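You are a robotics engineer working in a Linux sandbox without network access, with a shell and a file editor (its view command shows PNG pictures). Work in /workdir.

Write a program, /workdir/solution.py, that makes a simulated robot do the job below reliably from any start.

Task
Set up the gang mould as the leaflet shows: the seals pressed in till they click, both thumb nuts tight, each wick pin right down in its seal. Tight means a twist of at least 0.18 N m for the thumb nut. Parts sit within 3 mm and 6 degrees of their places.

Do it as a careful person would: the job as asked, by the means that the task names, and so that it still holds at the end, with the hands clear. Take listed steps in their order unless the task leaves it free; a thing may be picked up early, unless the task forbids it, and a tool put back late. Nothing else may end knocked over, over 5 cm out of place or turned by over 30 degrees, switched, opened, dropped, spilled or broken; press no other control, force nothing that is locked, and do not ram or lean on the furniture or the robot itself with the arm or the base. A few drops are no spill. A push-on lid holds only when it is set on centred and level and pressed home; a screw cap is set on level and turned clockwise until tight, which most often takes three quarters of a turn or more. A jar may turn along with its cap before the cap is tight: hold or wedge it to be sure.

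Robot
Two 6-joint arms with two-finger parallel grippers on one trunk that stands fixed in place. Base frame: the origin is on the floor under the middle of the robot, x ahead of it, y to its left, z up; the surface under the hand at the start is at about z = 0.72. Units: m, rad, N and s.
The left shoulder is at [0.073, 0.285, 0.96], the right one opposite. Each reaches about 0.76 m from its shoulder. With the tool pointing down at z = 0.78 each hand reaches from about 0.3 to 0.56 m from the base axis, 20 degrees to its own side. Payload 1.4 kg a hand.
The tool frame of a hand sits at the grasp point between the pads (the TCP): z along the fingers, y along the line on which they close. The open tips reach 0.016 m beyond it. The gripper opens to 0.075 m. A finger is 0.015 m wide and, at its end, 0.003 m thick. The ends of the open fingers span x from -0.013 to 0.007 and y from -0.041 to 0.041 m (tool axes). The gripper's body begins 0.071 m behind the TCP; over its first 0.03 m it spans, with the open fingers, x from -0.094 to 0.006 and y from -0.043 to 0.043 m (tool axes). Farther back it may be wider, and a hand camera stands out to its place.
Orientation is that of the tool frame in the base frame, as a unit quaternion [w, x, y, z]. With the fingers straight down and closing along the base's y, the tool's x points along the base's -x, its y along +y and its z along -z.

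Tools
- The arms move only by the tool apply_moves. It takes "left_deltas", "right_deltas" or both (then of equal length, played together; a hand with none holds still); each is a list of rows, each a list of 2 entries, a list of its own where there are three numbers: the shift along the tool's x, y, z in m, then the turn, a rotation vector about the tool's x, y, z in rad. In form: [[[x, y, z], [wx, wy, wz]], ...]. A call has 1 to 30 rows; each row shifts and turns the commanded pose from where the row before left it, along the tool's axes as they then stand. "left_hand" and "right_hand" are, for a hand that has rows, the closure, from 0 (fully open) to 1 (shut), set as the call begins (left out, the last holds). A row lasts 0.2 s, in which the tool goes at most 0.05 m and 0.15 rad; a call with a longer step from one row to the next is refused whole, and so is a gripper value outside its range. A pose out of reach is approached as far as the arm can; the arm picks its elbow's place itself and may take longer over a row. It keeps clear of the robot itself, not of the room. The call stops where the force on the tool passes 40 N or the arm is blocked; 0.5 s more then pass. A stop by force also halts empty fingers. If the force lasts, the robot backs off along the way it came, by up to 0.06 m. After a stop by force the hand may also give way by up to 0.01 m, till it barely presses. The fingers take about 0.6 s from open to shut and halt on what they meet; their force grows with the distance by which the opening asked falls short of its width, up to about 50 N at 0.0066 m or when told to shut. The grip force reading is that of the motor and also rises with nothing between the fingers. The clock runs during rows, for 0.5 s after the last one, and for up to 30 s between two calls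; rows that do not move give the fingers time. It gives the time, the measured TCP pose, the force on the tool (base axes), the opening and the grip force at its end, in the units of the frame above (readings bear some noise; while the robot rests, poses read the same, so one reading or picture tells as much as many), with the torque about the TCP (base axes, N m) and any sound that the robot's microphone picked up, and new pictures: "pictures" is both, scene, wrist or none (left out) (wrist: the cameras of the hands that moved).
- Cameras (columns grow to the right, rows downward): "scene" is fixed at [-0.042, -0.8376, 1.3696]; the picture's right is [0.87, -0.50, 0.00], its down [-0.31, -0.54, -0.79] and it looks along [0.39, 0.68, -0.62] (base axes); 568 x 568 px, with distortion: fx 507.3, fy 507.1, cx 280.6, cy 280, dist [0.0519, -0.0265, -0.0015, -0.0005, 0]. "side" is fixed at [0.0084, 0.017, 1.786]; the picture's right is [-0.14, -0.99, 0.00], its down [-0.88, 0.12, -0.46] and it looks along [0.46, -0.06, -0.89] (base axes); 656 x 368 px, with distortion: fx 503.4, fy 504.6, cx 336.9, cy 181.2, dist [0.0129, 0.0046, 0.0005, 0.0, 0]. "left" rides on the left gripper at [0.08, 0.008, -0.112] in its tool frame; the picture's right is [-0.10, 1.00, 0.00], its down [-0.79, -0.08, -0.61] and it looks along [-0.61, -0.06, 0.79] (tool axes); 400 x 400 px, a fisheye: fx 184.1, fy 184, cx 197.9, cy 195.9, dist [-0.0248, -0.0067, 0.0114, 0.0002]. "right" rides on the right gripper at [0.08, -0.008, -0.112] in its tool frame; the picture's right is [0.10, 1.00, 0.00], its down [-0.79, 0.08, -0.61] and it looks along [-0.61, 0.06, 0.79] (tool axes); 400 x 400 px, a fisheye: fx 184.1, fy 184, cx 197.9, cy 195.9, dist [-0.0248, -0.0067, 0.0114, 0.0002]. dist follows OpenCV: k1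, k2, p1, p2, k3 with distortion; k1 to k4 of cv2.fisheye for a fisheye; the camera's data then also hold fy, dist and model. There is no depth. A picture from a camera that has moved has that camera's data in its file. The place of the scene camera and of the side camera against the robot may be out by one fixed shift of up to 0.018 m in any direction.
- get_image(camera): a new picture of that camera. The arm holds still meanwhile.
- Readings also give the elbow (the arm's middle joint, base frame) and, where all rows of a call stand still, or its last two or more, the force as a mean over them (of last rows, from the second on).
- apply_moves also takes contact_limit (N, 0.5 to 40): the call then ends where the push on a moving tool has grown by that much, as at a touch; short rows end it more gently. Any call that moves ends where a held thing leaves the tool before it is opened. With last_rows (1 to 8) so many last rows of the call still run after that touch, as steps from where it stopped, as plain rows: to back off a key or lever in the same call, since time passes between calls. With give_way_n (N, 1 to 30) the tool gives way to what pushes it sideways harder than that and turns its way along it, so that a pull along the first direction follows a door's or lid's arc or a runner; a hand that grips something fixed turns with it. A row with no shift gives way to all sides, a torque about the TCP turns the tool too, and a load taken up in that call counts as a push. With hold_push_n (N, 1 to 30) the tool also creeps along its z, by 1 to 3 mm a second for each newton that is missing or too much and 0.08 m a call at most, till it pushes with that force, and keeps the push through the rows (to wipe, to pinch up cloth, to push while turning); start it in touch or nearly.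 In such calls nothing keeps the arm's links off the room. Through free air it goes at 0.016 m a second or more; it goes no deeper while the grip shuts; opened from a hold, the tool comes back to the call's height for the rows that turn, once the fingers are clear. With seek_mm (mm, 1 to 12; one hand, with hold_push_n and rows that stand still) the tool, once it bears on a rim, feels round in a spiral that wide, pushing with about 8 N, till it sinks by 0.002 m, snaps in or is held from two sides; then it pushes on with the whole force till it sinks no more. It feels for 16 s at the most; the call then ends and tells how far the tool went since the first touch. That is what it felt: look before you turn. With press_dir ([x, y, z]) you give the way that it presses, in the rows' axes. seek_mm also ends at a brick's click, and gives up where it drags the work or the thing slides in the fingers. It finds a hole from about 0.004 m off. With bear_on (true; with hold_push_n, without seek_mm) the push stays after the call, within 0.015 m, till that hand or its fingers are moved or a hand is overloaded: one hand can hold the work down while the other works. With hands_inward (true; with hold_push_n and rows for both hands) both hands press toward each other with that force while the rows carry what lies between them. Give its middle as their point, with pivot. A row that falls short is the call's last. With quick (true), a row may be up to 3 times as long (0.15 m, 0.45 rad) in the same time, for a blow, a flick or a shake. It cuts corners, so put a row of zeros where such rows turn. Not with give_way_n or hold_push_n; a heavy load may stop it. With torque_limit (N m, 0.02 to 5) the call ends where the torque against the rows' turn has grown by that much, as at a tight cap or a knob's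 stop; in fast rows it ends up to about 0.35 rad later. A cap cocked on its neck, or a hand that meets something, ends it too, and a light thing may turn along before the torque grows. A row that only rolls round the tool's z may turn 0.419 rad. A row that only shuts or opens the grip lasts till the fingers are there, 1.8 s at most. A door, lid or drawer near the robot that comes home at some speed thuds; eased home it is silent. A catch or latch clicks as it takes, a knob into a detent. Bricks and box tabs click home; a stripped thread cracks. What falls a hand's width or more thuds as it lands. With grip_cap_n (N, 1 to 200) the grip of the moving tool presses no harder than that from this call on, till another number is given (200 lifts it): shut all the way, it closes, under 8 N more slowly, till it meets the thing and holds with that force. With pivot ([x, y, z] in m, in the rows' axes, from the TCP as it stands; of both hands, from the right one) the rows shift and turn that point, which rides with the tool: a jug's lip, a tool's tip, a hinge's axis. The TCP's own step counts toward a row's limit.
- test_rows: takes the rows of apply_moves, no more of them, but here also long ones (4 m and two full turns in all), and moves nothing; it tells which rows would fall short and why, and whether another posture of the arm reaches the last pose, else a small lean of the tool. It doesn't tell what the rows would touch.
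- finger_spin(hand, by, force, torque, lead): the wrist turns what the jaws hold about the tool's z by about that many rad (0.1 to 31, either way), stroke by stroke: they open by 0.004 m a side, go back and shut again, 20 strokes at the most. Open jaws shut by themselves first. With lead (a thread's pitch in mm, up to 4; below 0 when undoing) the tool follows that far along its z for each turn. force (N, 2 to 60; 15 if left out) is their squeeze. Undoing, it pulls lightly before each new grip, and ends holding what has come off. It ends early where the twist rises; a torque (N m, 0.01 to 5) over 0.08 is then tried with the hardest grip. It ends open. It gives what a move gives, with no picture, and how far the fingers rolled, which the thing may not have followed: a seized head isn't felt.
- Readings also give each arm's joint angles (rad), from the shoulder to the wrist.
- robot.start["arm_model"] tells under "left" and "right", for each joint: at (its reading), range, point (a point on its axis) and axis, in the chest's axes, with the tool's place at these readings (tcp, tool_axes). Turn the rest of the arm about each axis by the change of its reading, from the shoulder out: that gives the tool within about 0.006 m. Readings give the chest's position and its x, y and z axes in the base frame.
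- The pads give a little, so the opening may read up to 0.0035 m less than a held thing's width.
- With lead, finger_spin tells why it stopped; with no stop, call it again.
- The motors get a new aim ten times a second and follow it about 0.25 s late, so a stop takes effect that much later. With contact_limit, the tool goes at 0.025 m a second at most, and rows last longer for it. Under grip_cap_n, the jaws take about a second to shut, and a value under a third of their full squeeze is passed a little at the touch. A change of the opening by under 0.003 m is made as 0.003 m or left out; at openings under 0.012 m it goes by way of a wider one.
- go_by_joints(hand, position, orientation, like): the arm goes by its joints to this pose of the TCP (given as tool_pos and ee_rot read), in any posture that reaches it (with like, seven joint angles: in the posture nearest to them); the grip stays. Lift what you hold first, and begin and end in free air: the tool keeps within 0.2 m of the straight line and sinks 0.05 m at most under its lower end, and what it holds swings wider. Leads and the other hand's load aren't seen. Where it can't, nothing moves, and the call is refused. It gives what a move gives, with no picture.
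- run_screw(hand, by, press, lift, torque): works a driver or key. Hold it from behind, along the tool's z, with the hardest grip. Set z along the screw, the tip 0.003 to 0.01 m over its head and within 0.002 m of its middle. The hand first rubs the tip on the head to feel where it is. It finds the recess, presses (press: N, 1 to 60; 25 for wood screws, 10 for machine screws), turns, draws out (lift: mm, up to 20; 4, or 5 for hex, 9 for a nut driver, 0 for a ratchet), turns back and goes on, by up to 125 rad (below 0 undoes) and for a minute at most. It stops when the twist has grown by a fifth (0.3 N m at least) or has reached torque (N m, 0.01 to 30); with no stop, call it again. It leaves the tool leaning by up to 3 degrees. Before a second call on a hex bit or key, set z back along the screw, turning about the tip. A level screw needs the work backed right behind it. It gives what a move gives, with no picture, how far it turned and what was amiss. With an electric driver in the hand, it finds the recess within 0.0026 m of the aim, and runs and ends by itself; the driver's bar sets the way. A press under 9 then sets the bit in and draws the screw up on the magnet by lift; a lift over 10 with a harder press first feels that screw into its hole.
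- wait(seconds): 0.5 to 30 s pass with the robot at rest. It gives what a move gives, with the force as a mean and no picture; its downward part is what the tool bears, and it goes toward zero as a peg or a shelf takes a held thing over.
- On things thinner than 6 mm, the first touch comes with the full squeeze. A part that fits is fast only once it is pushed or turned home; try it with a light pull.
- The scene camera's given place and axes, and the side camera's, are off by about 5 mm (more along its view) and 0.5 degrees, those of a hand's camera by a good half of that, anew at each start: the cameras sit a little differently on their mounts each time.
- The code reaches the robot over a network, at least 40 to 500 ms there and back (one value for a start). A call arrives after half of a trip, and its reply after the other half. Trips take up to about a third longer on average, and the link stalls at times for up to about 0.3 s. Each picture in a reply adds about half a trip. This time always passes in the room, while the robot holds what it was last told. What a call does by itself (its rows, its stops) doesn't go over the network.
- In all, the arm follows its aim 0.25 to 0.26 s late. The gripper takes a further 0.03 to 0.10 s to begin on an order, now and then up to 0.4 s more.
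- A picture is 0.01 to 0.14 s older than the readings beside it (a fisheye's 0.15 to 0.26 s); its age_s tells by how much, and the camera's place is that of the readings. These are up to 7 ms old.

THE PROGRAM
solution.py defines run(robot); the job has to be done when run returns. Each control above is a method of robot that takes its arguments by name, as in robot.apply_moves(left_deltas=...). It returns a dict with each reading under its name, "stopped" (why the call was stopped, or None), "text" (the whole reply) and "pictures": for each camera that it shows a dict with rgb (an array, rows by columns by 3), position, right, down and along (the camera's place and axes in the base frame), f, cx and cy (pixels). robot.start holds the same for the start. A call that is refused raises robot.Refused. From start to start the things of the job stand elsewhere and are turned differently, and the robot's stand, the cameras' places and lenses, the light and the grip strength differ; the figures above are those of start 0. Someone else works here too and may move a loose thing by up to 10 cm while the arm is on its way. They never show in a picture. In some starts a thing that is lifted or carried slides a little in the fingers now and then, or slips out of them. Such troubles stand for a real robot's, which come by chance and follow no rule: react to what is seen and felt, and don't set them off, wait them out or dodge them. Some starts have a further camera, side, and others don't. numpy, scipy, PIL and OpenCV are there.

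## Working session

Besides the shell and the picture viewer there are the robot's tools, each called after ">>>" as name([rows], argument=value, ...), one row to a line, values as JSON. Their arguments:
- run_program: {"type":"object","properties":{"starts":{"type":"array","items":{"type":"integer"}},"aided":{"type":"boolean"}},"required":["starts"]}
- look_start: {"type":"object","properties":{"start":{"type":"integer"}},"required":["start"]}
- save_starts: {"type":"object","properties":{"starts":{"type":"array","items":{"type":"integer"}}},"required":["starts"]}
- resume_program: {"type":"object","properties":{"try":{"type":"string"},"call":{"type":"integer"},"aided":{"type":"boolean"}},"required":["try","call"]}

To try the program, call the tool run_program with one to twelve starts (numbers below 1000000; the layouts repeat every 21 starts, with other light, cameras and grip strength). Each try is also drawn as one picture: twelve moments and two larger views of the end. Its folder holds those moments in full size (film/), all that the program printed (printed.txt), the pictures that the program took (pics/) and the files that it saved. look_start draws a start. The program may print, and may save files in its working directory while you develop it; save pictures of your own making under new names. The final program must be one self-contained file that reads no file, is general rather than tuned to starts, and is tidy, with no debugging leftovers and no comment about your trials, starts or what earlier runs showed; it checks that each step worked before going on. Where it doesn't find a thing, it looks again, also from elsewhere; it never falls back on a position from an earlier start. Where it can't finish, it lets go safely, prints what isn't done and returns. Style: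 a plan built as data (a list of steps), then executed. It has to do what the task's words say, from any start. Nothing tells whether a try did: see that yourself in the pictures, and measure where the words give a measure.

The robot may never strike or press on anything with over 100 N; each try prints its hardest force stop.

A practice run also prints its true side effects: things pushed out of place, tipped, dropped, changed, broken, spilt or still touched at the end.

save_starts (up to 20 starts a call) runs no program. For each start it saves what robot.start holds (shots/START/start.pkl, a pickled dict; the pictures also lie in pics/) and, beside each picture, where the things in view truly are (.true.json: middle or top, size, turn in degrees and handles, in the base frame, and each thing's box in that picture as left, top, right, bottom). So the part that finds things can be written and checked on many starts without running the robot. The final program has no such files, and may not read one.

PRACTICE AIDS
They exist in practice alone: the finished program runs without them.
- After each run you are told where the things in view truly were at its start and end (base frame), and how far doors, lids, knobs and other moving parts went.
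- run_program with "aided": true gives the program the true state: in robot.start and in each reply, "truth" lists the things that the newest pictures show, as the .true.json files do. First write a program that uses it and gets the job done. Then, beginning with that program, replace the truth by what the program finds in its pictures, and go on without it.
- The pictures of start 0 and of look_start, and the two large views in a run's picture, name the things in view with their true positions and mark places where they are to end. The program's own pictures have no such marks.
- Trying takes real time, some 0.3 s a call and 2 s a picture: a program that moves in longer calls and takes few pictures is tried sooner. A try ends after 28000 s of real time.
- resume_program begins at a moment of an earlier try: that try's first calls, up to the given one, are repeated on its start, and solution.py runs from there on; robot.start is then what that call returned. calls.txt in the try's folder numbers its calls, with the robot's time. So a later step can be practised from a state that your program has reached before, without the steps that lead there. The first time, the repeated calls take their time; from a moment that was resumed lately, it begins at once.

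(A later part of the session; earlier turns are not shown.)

```bash
cd /workdir && cat build.sh && wc -l s/*.py && ls runs | tail -20 && cat s/i_steps.py
```

```text
#!/bin/bash
# build.sh            -> dev build of the full program;  build.sh x/foo.py -> experiment;  build.sh final -> clean program
cd /workdir
if [ "$1" = final ]; then cat s/[a-x]_*.py | grep -v '#D$' > solution.py
elif [ -z "$1" ]; then (cat s/[a-y]_*.py; echo 'run = wrapped(run)') > solution.py
else cat s/[a-y]_*.py "$@" > solution.py; fi
python -c "import ast;ast.parse(open('/workdir/solution.py').read())" && wc -l solution.py
  159 s/a_geometry.py
  178 s/b_shapes.py
  171 s/c_vision.py
  206 s/d_arm.py
  150 s/e_finding.py
   91 s/f_paths.py
  214 s/g_bench.py
  229 s/h_handling.py
  236 s/i_steps.py
   51 s/j_plan.py
   54 s/y_dev.py
 1739 total
014_start9
015_start9
016_start9
017_start9
018_start10
018_start2
018_start3
018_start9
019_start10
019_start2
019_start3
019_start9
020_start10
020_start2
020_start22
020_start25
020_start28
020_start3
020_start31
020_start9
# ---------------------------------------------------------------- the steps of the job

NUT_GAP = NUTS.width + 0.012
TIGHT = 0.2  # twist beyond the wrist's own friction


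class Job(Handler):
    """Seats each kind of part in its own way, and checks that it sits."""

    def lower(self, arm, goal, heights):
        """Works the held part down its seat, stop by stop."""
        for height in heights:
            tool = shift(height * Z) @ goal @ inv(arm.hold)
            arm.slide(tool, 0.03)
            for push in (2.0, 3.0, 4.0):
                arm.wiggle(arm.joints_for(tool), place_of(arm.hold), push, 0.5 * push)
                if self.height(arm, goal) < height + 0.003:
                    break
            else:
                raise Trouble(f"the {arm.part.kind.name} sticks on its way down")

    def check(self, arm, part, seat):
        """Looks whether a part that was let go sits in its seat."""
        part.pose, part.seated = seat, False
        view = self.look(arm)
        match = fit([view], [(part.kind.shape, seat)], spread(0.002, 0.002, 0.06, 1e-5), (4, 3, 2, 1.5, 1),
                    blockers=self.others(part))
        note('  seen', part.kind.name, match.count, f2(match.support), mm(six_of(inv(seat) @ match.pose)))  #D
        part.seated = True

    def press_seal(self, y):
        seat = self.seat(SEALS, y)
        arm, goal = self.fetch(SEALS, seat)
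        seal = arm.part
        self.enter(arm, shift(SEALS.entry * Z) @ goal, 0.0016)
        q = arm.q
        for force in (18, 22, 26, 30, 33):
            arm.press(q, place_of(arm.hold), force)
            self.height(arm, goal)  #D
            if "heard: snap" in arm.reading["text"]:
                break
        else:
            raise Trouble("the seal does not click")
        self.let_go(arm)
        self.check(arm, seal, seat)

    def stand_tube(self, y):
        seat = self.seat(TUBES, y)
        arm, goal = self.fetch(TUBES, seat)
        tube = arm.part
        self.enter(arm, shift(TUBES.entry * Z) @ goal, 0.0045)
        self.lower(arm, goal, [0])
        self.let_go(arm)
        self.check(arm, tube, seat)

    def lay_plate(self, y):
        seat = self.seat(PLATES, y)
        arm, goal = self.fetch(PLATES, seat)
        plate = arm.part
        self.travel(arm, shift(0.55 * place_of(self.rest - seat) * [1, 1, 0] + 0.06 * Z) @ goal @ inv(arm.hold))
        self.measure_hold(arm)
        self.enter(arm, shift(PLATES.entry * Z) @ goal, 0.0045)
        self.lower(arm, goal, [0.02, 0.01, 0])
        self.let_go(arm)
        self.check(arm, plate, seat)

    def fasten_nut(self, y):
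        seat = self.seat(NUTS, y)
        nut = self.seated_at(seat)
        if nut is None:
            arm, goal = self.fetch(NUTS, seat)
            nut = arm.part
            self.enter(arm, shift(NUTS.entry * Z) @ goal, 0.0045)
            self.lower(arm, goal, [0.015, 0.007])
            self.let_go(arm)
            nut.pose, nut.seated = seat, True
        self.check(self.tighten(nut), nut, seat)

    def widest_stroke(self, nut):
        """The arm that can best turn a nut, and its tool's poses over one clockwise stroke."""
        holds, options = grips(0.0145), []
        for arm in self.arms:
            costs = self.rate(arm, holds, nut.pose @ turn(2, YAWS), 0.004, NUT_GAP, self.obstacles(nut))
            for span in range(3, 15):
                worst = np.lib.stride_tricks.sliding_window_view(costs, span + 1, axis=1).max(-1)
                k, first = np.unravel_index(worst.argmin(), worst.shape)
                yaws = np.linspace(YAWS[first + span], YAWS[first], int(span / 1.7) + 2)
                options.append((worst[k, first] + 8 / span, arm, nut.pose @ turn(2, yaws) @ inv(holds[k])))
        cost, arm, tools = min(options, key=lambda option: option[0])
        note('stroke', arm.side, f2(cost), len(tools), f2(np.arccos(-tools[0, 2, 2]) / DEG))  #D
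        if cost == np.inf:
            raise Trouble("no hand can turn the nut")
        return arm, tools

    def twist(self, arm, q, force):
        """One stroke and the way back; returns the twist felt at its end, or NaN if the fingers slid off."""
        if force:
            arm.closure = 1.0
        try:
            arm.play(np.vstack([q[:1]] * 3 + [arm.pressing(q[1:], TIP, -Z)]), grip_cap_n=force or 15, quick=True)
            moment = arm.reading[arm.side + "_moment"][2]
        except Trouble:
            moment = np.nan
        note('   twist', force, len(q), moment, mm(q[-1] - arm.q)[5], mm(arm.opening))  #D
        reached = norm(q - arm.aim).argmin()
        arm.open_to(NUT_GAP)
        arm.play([arm.aim] * (1 + 2 * int(np.isnan(moment))) + list(q[reached::-1]), quick=True)
        return moment

    def tighten(self, nut):
        """Runs a nut down its stud till it resists twice running; returns the arm that did it."""
        arm, tools = self.widest_stroke(nut)
        self.park(self.other(arm))
        arm.open_to(NUT_GAP)
        self.travel(arm, tools[0] @ shift(-BACK_OFF * Z))
        for _ in range(2):
            self.look(arm)
            arm.slide(tools[0])
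        long = arm.joints_for(tools)
        short = arm.joints_for(nut.pose @ turn(2, np.linspace(0, -20, 6) * DEG) @ inv(nut.pose) @ tools[0])
        friction, resisted = self.twist(arm, long, 0), 0
        for _ in range(300 // len(tools)):
            moment = self.twist(arm, short if resisted else long, 15 + 5 * resisted) - friction
            resisted = 0 if moment < TIGHT / 2 else resisted + 1
            if resisted > 1 and moment > TIGHT:
                arm.slide(arm.tool() @ shift(-BACK_OFF * Z))
                return arm
            if resisted > 6:
                break
        raise Trouble("the nut does not go tight")

    def set_cap(self, y):
        seat = self.seat(CAPS, y)
        try:
            arm, goal = self.fetch(CAPS, seat)
        except OutOfReach:
            self.drag_out(self.loose(CAPS)[0])
            arm, goal = self.fetch(CAPS, seat)
        cap = arm.part
        self.enter(arm, shift(CAPS.entry * Z) @ goal, 0.004)
        self.lower(arm, goal, [0])
        self.let_go(arm)
        self.check(arm, cap, seat)

    def gauge_pin(self, arm):
        """Holds the pin over bare table in front of the rack, to see where its point is."""
        yaw = yaw_of(arm.tool() @ arm.hold)
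        for spot in ([-0.12, -0.02, 0.05], [-0.15, -0.06, 0.06], [-0.11, -0.1, 0.045]):
            poses = standing(*carry(self.rack, spot), YAWS)
            costs = self.rate(arm, arm.hold[None], poses, 0, PINS.width, self.obstacles(arm.part))[0]
            self.travel(arm, poses[(costs + 0.3 * abs(YAWS - yaw)).argmin()] @ inv(arm.hold))
            if self.measure_hold(arm, with_point=True):
                return
        raise Trouble("the pin's point is not seen")

    def thread(self, arm, cap, yaw, depth):
        """Takes the held pin's point that deep into the hub of a cap."""
        self.locate(cap, self.hover(arm, standing(*carry(cap.pose, HUB_TOP * Z), yaw)))
        self.peck(arm, standing(*carry(cap.pose, HUB_TOP * Z), yaw), depth, 1.5 * MM)

    def push_pin(self, y):
        seat = self.seat(PINS, y)
        cap = self.seated_at(self.seat(CAPS, y))
        arm, goal = self.fetch(PINS, seat)
        pin = arm.part
        self.gauge_pin(arm)
        self.thread(arm, cap, yaw_of(goal), 0.015)
        arm.go_on_down(shift(0.003 * Z) @ goal @ inv(arm.hold), 0.05)
        q = arm.joints_for(goal @ inv(arm.hold))
        for force in (8, 12, 16):
            arm.press(q, TIP, force)
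            if self.height(arm, goal) < 0.0005 and force > 8:
                break
        self.let_go(arm)
        self.check(arm, pin, seat)

    def drag_out(self, cap):
        """Gets a cap from behind the pins: hooks it with one of them, drags it round the rack and puts the pin back."""
        x, y, _ = carry(inv(self.rack), place_of(cap.pose))
        corners = np.array([[x, y, 0], [min(x, 0.055), min(y, -0.14), 0], [-0.045, min(y, -0.15), 0]])
        way = carry(self.rack, np.vstack([np.linspace(a, b, 5)[:-1] for a, b in zip(corners, corners[1:])] + [corners[2]]))
        poses = standing(way[:, :1], way[:, 1:2], TABLE + 0.007, YAWS).reshape(-1, 4, 4)
        arm, options = self.arms[1], []
        for pin in self.loose(PINS):
            taking = self.taking(arm, PINS, pin.pose, self.obstacles(pin))
            dragging = self.rate(arm, PINS.holds, poses, 0.027, PINS.width, self.obstacles(pin))
            dragging = dragging.reshape(-1, len(way), len(YAWS)).max(1)
            total = taking.min(1) + dragging.min(1)
            k = total.argmin()
            options.append((total[k], pin, PINS.holds[k], YAWS[taking[k].argmin()], YAWS[dragging[k].argmin()]))
        cost, pin, hold, taking_yaw, dragging_yaw = min(options, key=lambda option: option[0])
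        note('drag', f2([cost, np.arccos(-hold[2, 2]) / DEG, taking_yaw / DEG, dragging_yaw / DEG]), mm(place_of(pin.pose)), mm(corners))  #D
        if cost == np.inf:
            raise Trouble("a cap is out of reach")
        hole = self.pick(arm, pin, hold, taking_yaw)
        self.gauge_pin(arm)
        self.thread(arm, cap, dragging_yaw, HUB_TOP - 0.007)
        for corner in carry(self.rack, corners[1:]):
            arm.slide(standing(*corner[:2], TABLE + 0.007, dragging_yaw) @ inv(arm.hold), 0.05)
        cap.pose = standing(*place_of(arm.tool() @ arm.hold)[:2])
        arm.slide(shift(0.03 * Z) @ arm.tool())
        self.gauge_pin(arm)
        self.rack_pin(arm, hole)

    def rack_pin(self, arm, hole):
        """Stands the held pin in its hole in the rack."""
        pin = arm.part
        mouth = shift(0.037 * Z) @ hole
        self.hover(arm, mouth)
        for nudge in NUDGES:
            self.peck(arm, shift(nudge) @ mouth, 0.012)
            if self.height(arm, mouth) < -0.006:
                break
        else:
            raise Trouble("the pin does not go back into the rack")
        arm.go_on_down(hole @ inv(arm.hold), 0.04)
        self.height(arm, hole)  #D
        self.let_go(arm)
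        pin.pose = hole

    def recover(self):
        """After a trouble: lifts what is still held clear, backs empty hands off, and looks again."""
        for arm in self.arms:
            arm.glide([arm.q])
            if arm.part and abs(arm.opening - arm.part.kind.width) < 0.006:
                top = self.base[2, 3] + arm.part.kind.seat + arm.part.kind.entry + 2 * HOVER
                arm.slide(shift(max(top - (arm.tool() @ arm.hold)[2, 3], 0) * Z) @ arm.tool(), 0.05)
                return
            if abs(arm.aim - posture(arm, *PARK)).max() > 0.1:
                arm.part, arm.weight = None, 0.0
                arm.open_to(arm.opening + 0.01)
                arm.send([STILL] * 2)
                arm.slide(arm.tool() @ shift(-BACK_OFF * Z))
        self.look_again()
```

```bash
cd /workdir && cat s/d_arm.py s/j_plan.py s/y_dev.py
```

```text
# ---------------------------------------------------------------- one arm

STILL = [[0, 0, 0], [0, 0, 0]]
FULL_OPENING = 0.075
BULK = hand_balls(FULL_OPENING)[-17:]
SLACK = np.array([0.008, 0.014, 0.014, 0.012, -0.01, 0.01])  # more than a joint's aim can move before the joint follows
SHAKE = 0.012 * (-0.7) ** np.arange(6)[:, None] * np.array([1, 1, -1, 1, 1, 1])
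ERROR_MEAN = np.array([0] * 6 + [0.026, 0, 0.09] + [0, 0, -0.003] + [0, 0, -0.003, 0, 0, 0])
ERROR_SPREAD = np.array([0.06, 0.02, 0.02] + [0.06] * 3 + [0.015, 0.015, 0.04] + [0.03, 0.03, 0.005]
                        + [0.001, 0.001, 0.002] + [0.005] * 3)


class Arm:
    """Moves one arm, and keeps a model of where its hand truly is for given readings.

    `errors` holds the joints' offsets (6), their sag under the hand's weight (3), a shift of the whole
    arm (3) and of the hand on its wrist (6).
    """

    def __init__(self, robot, side):
        self.robot, self.side = robot, side
        self.reading = robot.start
        self.aim = self.command = self.q
        self.closure = 0.0
        self.mount = CAMERA_MOUNT[side]
        self.errors = ERROR_MEAN
        self.sightings = []
        self.nearby = np.eye(4)
        self.part = self.hold = None
        self.weight = 0.0
        self.trails = []

    @property
    def q(self):
        w, x, y, z = self.reading[self.side + "_ee_rot"]
        T = shift(self.reading[self.side + "_tool_pos"])
        T[:3, :3] = Rotation.from_quat([x, y, z, w]).as_matrix()
        return inverse(self.side, T)

    @property
    def opening(self):
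        return self.reading[self.side + "_gripper_width"]

    def joint_errors(self, q, errors):
        weight = -levers(self.side, q, carry(forward(self.side, q), [-0.044, 0, -0.12]))[..., 2, :]
        return errors[:6] + weight * np.r_[0, errors[6:9], 0, 0]

    def modelled_tool(self, q, errors):
        return shift(errors[9:12]) @ forward(self.side, q + self.joint_errors(q, errors)) @ rigid(errors[12:])

    def tool(self, q=None):
        """The true pose of the tool."""
        return self.nearby @ self.modelled_tool(self.q if q is None else q, self.errors)

    def camera(self, q=None):
        return self.tool(q) @ self.mount

    def joints_for(self, tool):
        """The readings at which the tool truly has these poses."""
        q = inverse(self.side, inv(self.nearby @ shift(self.errors[9:12])) @ tool @ inv(rigid(self.errors[12:])))
        return q - self.joint_errors(q, self.errors)

    def room(self, q):
        """How far a posture is from the joints' limits and from the robot's trunk; negative if impossible."""
        room = np.array(joint_room(q))
        able = room > -0.1
        centres = carry(forward(self.side, q[able]), BULK[:, :3])
        room[able] = np.minimum(room[able], 0.02 + 8 * (TRUNK.distance(centres) - BULK[:, 3]).min(-1))
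        return room

    def calibrate_mount(self, views):
        """Finds the camera's place on the hand from the outline of the fingers."""
        for view in views:
            view.pose = self.mount
        match = fit(views, [(finger_shape(views[0].opening), np.eye(4))], spread(0.003, 0.003, 0.005, 0.005),
                    (8, 6, 4, 3, 2, 1.5, 1, 1), frame=self.mount)
        self.mount = self.mount @ inv(match.pose) @ self.mount
        for view in views:
            view.pose = self.camera(view.q)
            view.mask_hand(self.mount)

    def calibrate(self):
        """Fits `errors` to the camera poses that were measured in pictures."""
        q, measured, noise = (np.array(column) for column in zip(*self.sightings))
        play = np.diag(np.square([0.002, 0.0015, 0.0015, 0.003, 0.002, 0.002]))
        for _ in range(5):
            back = inv(self.modelled_tool(q, self.errors) @ self.mount)
            misfit = six_of(back @ measured)
            slope = np.stack([six_of(back @ self.modelled_tool(q, self.errors + 1e-5 * step) @ self.mount) / 1e-5
                              for step in np.eye(18)], -1)
            weight = inv(2 * noise + slope[..., :6] @ play @ np.swapaxes(slope[..., :6], 1, 2))
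            size = np.einsum("ni,nij,nj->n", misfit, weight, misfit)
            weight /= (1 + size / max(12, 2 * np.median(size)))[:, None, None] ** 2
            pull = np.swapaxes(slope, 1, 2) @ weight
            self.errors = self.errors + np.linalg.solve(
                (pull @ slope).sum(0) + np.diag(ERROR_SPREAD ** -2),
                np.einsum("nij,nj->i", pull, misfit) - (self.errors - ERROR_MEAN) / ERROR_SPREAD ** 2)

    def send(self, rows, **options):
        options.update({self.side + "_deltas": rows, self.side + "_hand": self.closure})
        self.reading = self.robot.apply_moves(**options)
        return self.reading

    def play(self, aims, rest=0, **options):
        """Gives the motors one aim per row, raised by what the load would pull it down."""
        commands = self.pressing(np.vstack([aims] + [aims[-1]] * rest), TIP, self.weight * Z)
        poses = forward(self.side, np.vstack([self.command, commands]))
        rows = six_of(inv(poses[:-1]) @ poses[1:]).reshape(-1, 2, 3).tolist()
        for first in range(0, len(rows), 30):
            reply = self.send(rows[first:first + 30], **options)
            halted = reply["stopped"] or next((key for key in reply if "as far as" in key), None)
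            if halted:
                self.aim = self.command = self.q
                raise Trouble(f"the {self.side} arm stopped: {halted}")
        self.aim, self.command = np.array(aims[-1]), commands[-1]

    def glide(self, path, speed=0.2, rest=0):
        """Follows a path of joint angles from the present aim, with a soft start and stop."""
        path = np.vstack([self.aim, path])
        poses = forward(self.side, path)
        steps = six_of(inv(poses[:-1]) @ poses[1:])
        rows = np.r_[0, np.cumsum(np.maximum(norm(steps[:, :3]), 0.33 * norm(steps[:, 3:])) / (0.2 * speed) + 1e-9)]
        count = int(np.ceil(rows[-1])) + (2 if rows[-1] > 2 else 0)
        pace = np.minimum(np.minimum(np.arange(1, count + 1), np.arange(count, 0, -1)), 3)
        marks = np.cumsum(pace) / pace.sum() * rows[-1]
        self.play(np.stack([np.interp(marks, rows, joint) for joint in path.T], 1), rest)

    def anchor(self, q):
        """Goes to these joints by an absolute command, after which the aim is known exactly."""
        T = forward(self.side, q)
        x, y, z, w = Rotation.from_matrix(T[:3, :3]).as_quat().tolist()
        self.reading = self.robot.go_by_joints(hand=self.side, position=place_of(T).tolist(), orientation=[w, x, y, z])
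        self.aim = self.command = np.array(q)

    def slide(self, tool, speed=0.08):
        """Takes the tool on a straight line to a true pose."""
        path = self.joints_for(line(self.tool(), tool))
        if (self.room(path) < -0.07).any():
            raise Trouble(f"the {self.side} hand cannot reach")
        self.glide(path + np.linspace(1, 0, len(path) + 1)[1:, None] * (self.aim - self.q), speed)

    def settle(self, tool, tolerance=1.3 * MM):
        """Shakes the friction out of the joints till the finger tips rest where that pose puts them."""
        goal, trails = self.joints_for(tool), []
        while len(trails) < 4 and norm((carry(self.tool(), TIP) - carry(tool, TIP)) * [1, 1, 0.7]) > tolerance:
            aim = goal + np.sum(trails, 0) / (len(trails) + 1)
            self.play(np.vstack([aim + SHAKE, aim]))
            trails.append(aim - self.q)
        note('   settle', len(trails), mm(carry(self.tool(), TIP) - carry(tool, TIP)))  #D

    @property
    def trail(self):
        """How far the joints have lately stayed behind their aim on the way down."""
        return np.mean(self.trails[-5:], 0) if self.trails else np.zeros(6)

    def come_down(self, tool, rise=0.014):
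        """Rises and comes down to a true pose with all joints sliding, so that they trail alike each time."""
        goal = self.joints_for(tool)
        above = self.joints_for(shift(rise * Z) @ tool) - goal
        sense = np.where([0, 1, 1, 1, 0, 0], np.sign(above), np.sign(SLACK))
        start = sense * np.maximum(abs(above), abs(SLACK))
        self.play(goal + self.trail + np.vstack([above, np.outer([1, 0.65, 0.35, 0.12, 0], start)]))
        self.trails.append(self.aim - self.q)

    def go_on_down(self, tool, speed=0.015):
        """Carries on straight down from where `come_down` ended."""
        self.glide(self.joints_for(line(self.tool(self.aim - self.trail), tool)) + self.trail, speed)

    def pressing(self, q, point, force):
        """The aim at which the arm, held at joints q, presses with that force at a point of the tool."""
        lever = levers(self.side, q, carry(forward(self.side, q), point))[..., :3, :]
        return q + (np.asarray(force)[..., None] * lever).sum(-2) / JOINT_STIFFNESS

    def press(self, q, point, force):
        """Presses down with that force, as straight as the soft joints allow."""
        lever = levers(self.side, q, carry(forward(self.side, q), point))[:3]
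        stiffest = np.linalg.solve(lever / JOINT_STIFFNESS @ lever.T, Z)
        for share in np.linspace(0, 1, 6):
            aim = self.pressing(q, point, -force * (share * stiffest / stiffest[2] + (1 - share) * Z))
            lag = six_of(inv(forward(self.side, q)) @ forward(self.side, aim))
            if norm(lag[:3]) < 0.088 and norm(lag[3:]) < 0.22:
                break
        note('   press', force, f2(share), mm(norm(lag[:3])), mm(norm(lag[3:])), f2(stiffest / stiffest[2]))  #D
        self.glide([aim], 0.1)

    def wiggle(self, q, point, down, sideways):
        """Presses down lightly while a sideways push goes round and round and the wrist turns to and fro."""
        rows = np.arange(14)
        swell = np.sin(np.linspace(0.3, np.pi, len(rows)))
        push, angles = sideways * swell, rows * 2 * np.pi / 5
        aims = self.pressing(q, point, np.c_[push * np.cos(angles), push * np.sin(angles), 0 * push - down])
        aims[:, 5] += 0.022 * swell * np.sin(rows * 2 * np.pi / 3.5)
        self.play(aims)

    def grip(self, force):
        self.closure = 1.0
        self.send([STILL] * 3, grip_cap_n=force)

    def open_to(self, opening):
        self.closure = float(np.clip(1 - opening / FULL_OPENING, 0, 1))

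    def snap(self):
        picture = self.send([STILL], pictures="wrist")["pictures"][self.side]
        return View(picture, self.side, self.q, self.opening)


# ---------------------------------------------------------------- the plan

@dataclass
class Step:
    text: str
    action: callable
    arguments: tuple = ()


def for_each(text, action, places):
    return [Step(text.format(number), action, (y,)) for number, y in enumerate(places, 1)]


PLAN = [
    Step("find the mould and its parts", Job.survey),
    Step("bring out the parts that stand behind the mould", Job.bring_out),
    *for_each("press seal {} in till it clicks", Job.press_seal, POCKETS),
    *for_each("stand tube {} on its seal", Job.stand_tube, POCKETS),
    *for_each("lay the clamp plate over the tubes", Job.lay_plate, [0]),
    *for_each("screw thumb nut {} tight", Job.fasten_nut, POSTS),
    *for_each("set cap {} on its tube", Job.set_cap, POCKETS[::-1]),
    *for_each("push wick pin {} down into its seal", Job.push_pin, POCKETS[::-1]),
]
ATTEMPTS = 4


def perform(job, step):
    for attempt in range(ATTEMPTS):
        try:
            if attempt:
                job.recover()
            return step.action(job, *step.arguments)
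        except Trouble as trouble:
            print(f"Could not yet {step.text}: {trouble}.")
            note('TROUBLE', job.robot.n, step.text, trouble)  #D
    raise Trouble(f"could not {step.text}")


def run(robot):
    job, todo = Job(robot), list(PLAN)
    old = resumed(robot)  #D
    if old: job, todo = old, PLAN[old.__dict__.get('done', 2 + sum(p.seated for p in old.parts)):]; job.__class__ = Job  #D
    try:
        while todo:
            perform(job, todo[0])
            todo.pop(0)
            job.done = len(PLAN) - len(todo); checkpoint(job, PLAN[job.done - 1].action.__name__)  #D
    except Trouble as trouble:
        print(f"Stopping: {trouble}. Not done: {'; '.join(step.text for step in todo)}.")
    for arm in job.arms:
        job.park(arm)
# ---- development wrapper
import pickle, io, os, time, traceback
LOG = []
def keep_view(v):
    with open('views.pk', 'ab') as f: pickle.dump(v, f)
def note(*a):
    with open('notes.txt', 'a') as f: print(*a, file=f)
def f2(v): return np.round(np.asarray(v, float), 2).tolist()
def mm(v): return np.round(np.asarray(v) * 1000, 1).tolist()
class Recorder:
    def __init__(s, robot): s.r = robot; s.start = robot.start; s.Refused = robot.Refused; s.n = 0; s.clock = robot.start['clock']; LOG.append(('start', {}, dict(robot.start)))
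    def __getattr__(s, name):
        f = getattr(s.r, name)
        def call(**kw):
            r = f(**kw); s.n += 1; s.clock = r.get('clock', s.clock); LOG.append((name, kw, {k: v for k, v in r.items() if k != 'pictures'}))
            for line in r.get('text', '').split('\n'):
                if not line.startswith(('clock', 'stops so far', 'left_', 'right_', 'chest', 'left joints allow', 'right joints allow')) and line.strip(): note('   !', len(LOG) - 1, line[:260])
            return r
        return call
def _rebuild(name): return object.__new__(globals()[name])
class _P(pickle.Pickler):
    def persistent_id(s, o):
        if isinstance(o, Recorder): return ('robot',)
        if isinstance(o, type) and globals().get(o.__name__) is o and o.__module__ == Arm.__module__: return ('g', o.__name__)
        if o is _rebuild: return ('g', '_rebuild')
        if type(o).__name__ in ('Shape', 'Kind'):
            for k, v in globals().items():
                if v is o: return ('g', k)
    def reducer_override(s, o):
        if type(o).__module__ == Arm.__module__ and globals().get(type(o).__name__) is type(o): return _rebuild, (type(o).__name__,), o.__dict__
        return NotImplemented
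def dump(o, f):
    with open(f, 'wb') as h: _P(h).dump(o)
def undump(f, robot=None):
    class U(pickle.Unpickler):
        def persistent_load(s, i): return robot if i[0] == 'robot' else globals()[i[1]]
    return U(open(f, 'rb')).load()
def checkpoint(job, label):
    rec = job.robot; os.makedirs('ck', exist_ok=True)
    dump((rec.n, job), 'ck/%04d_%.2f_%s.pkl' % (rec.n, rec.clock, label.replace(' ', '-')))
    note('== ck', rec.n, 't', rec.clock, label)
def resumed(rec):
    if rec.start['clock'] == 0: return None
    import glob
    f = open('/workdir/ckpt/use.txt').read().split()
    f = min(f, key=lambda x: abs(float(os.path.basename(x).split('_')[1]) - rec.start['clock']))
    rec.n, job = undump(f, rec); note('resumed', f, rec.start['clock']); return job
def wrapped(main):
    def run(robot):
        rec = Recorder(robot); t = time.time()
        try: main(rec)
        except BaseException: note(traceback.format_exc()); print(traceback.format_exc()[-900:])
        finally: pickle.dump(LOG, open("log.pkl", "wb")); note('real', round(time.time() - t), 'sim', rec.clock, 'calls', rec.n, 'cpu', round(time.process_time()))
    return run
```

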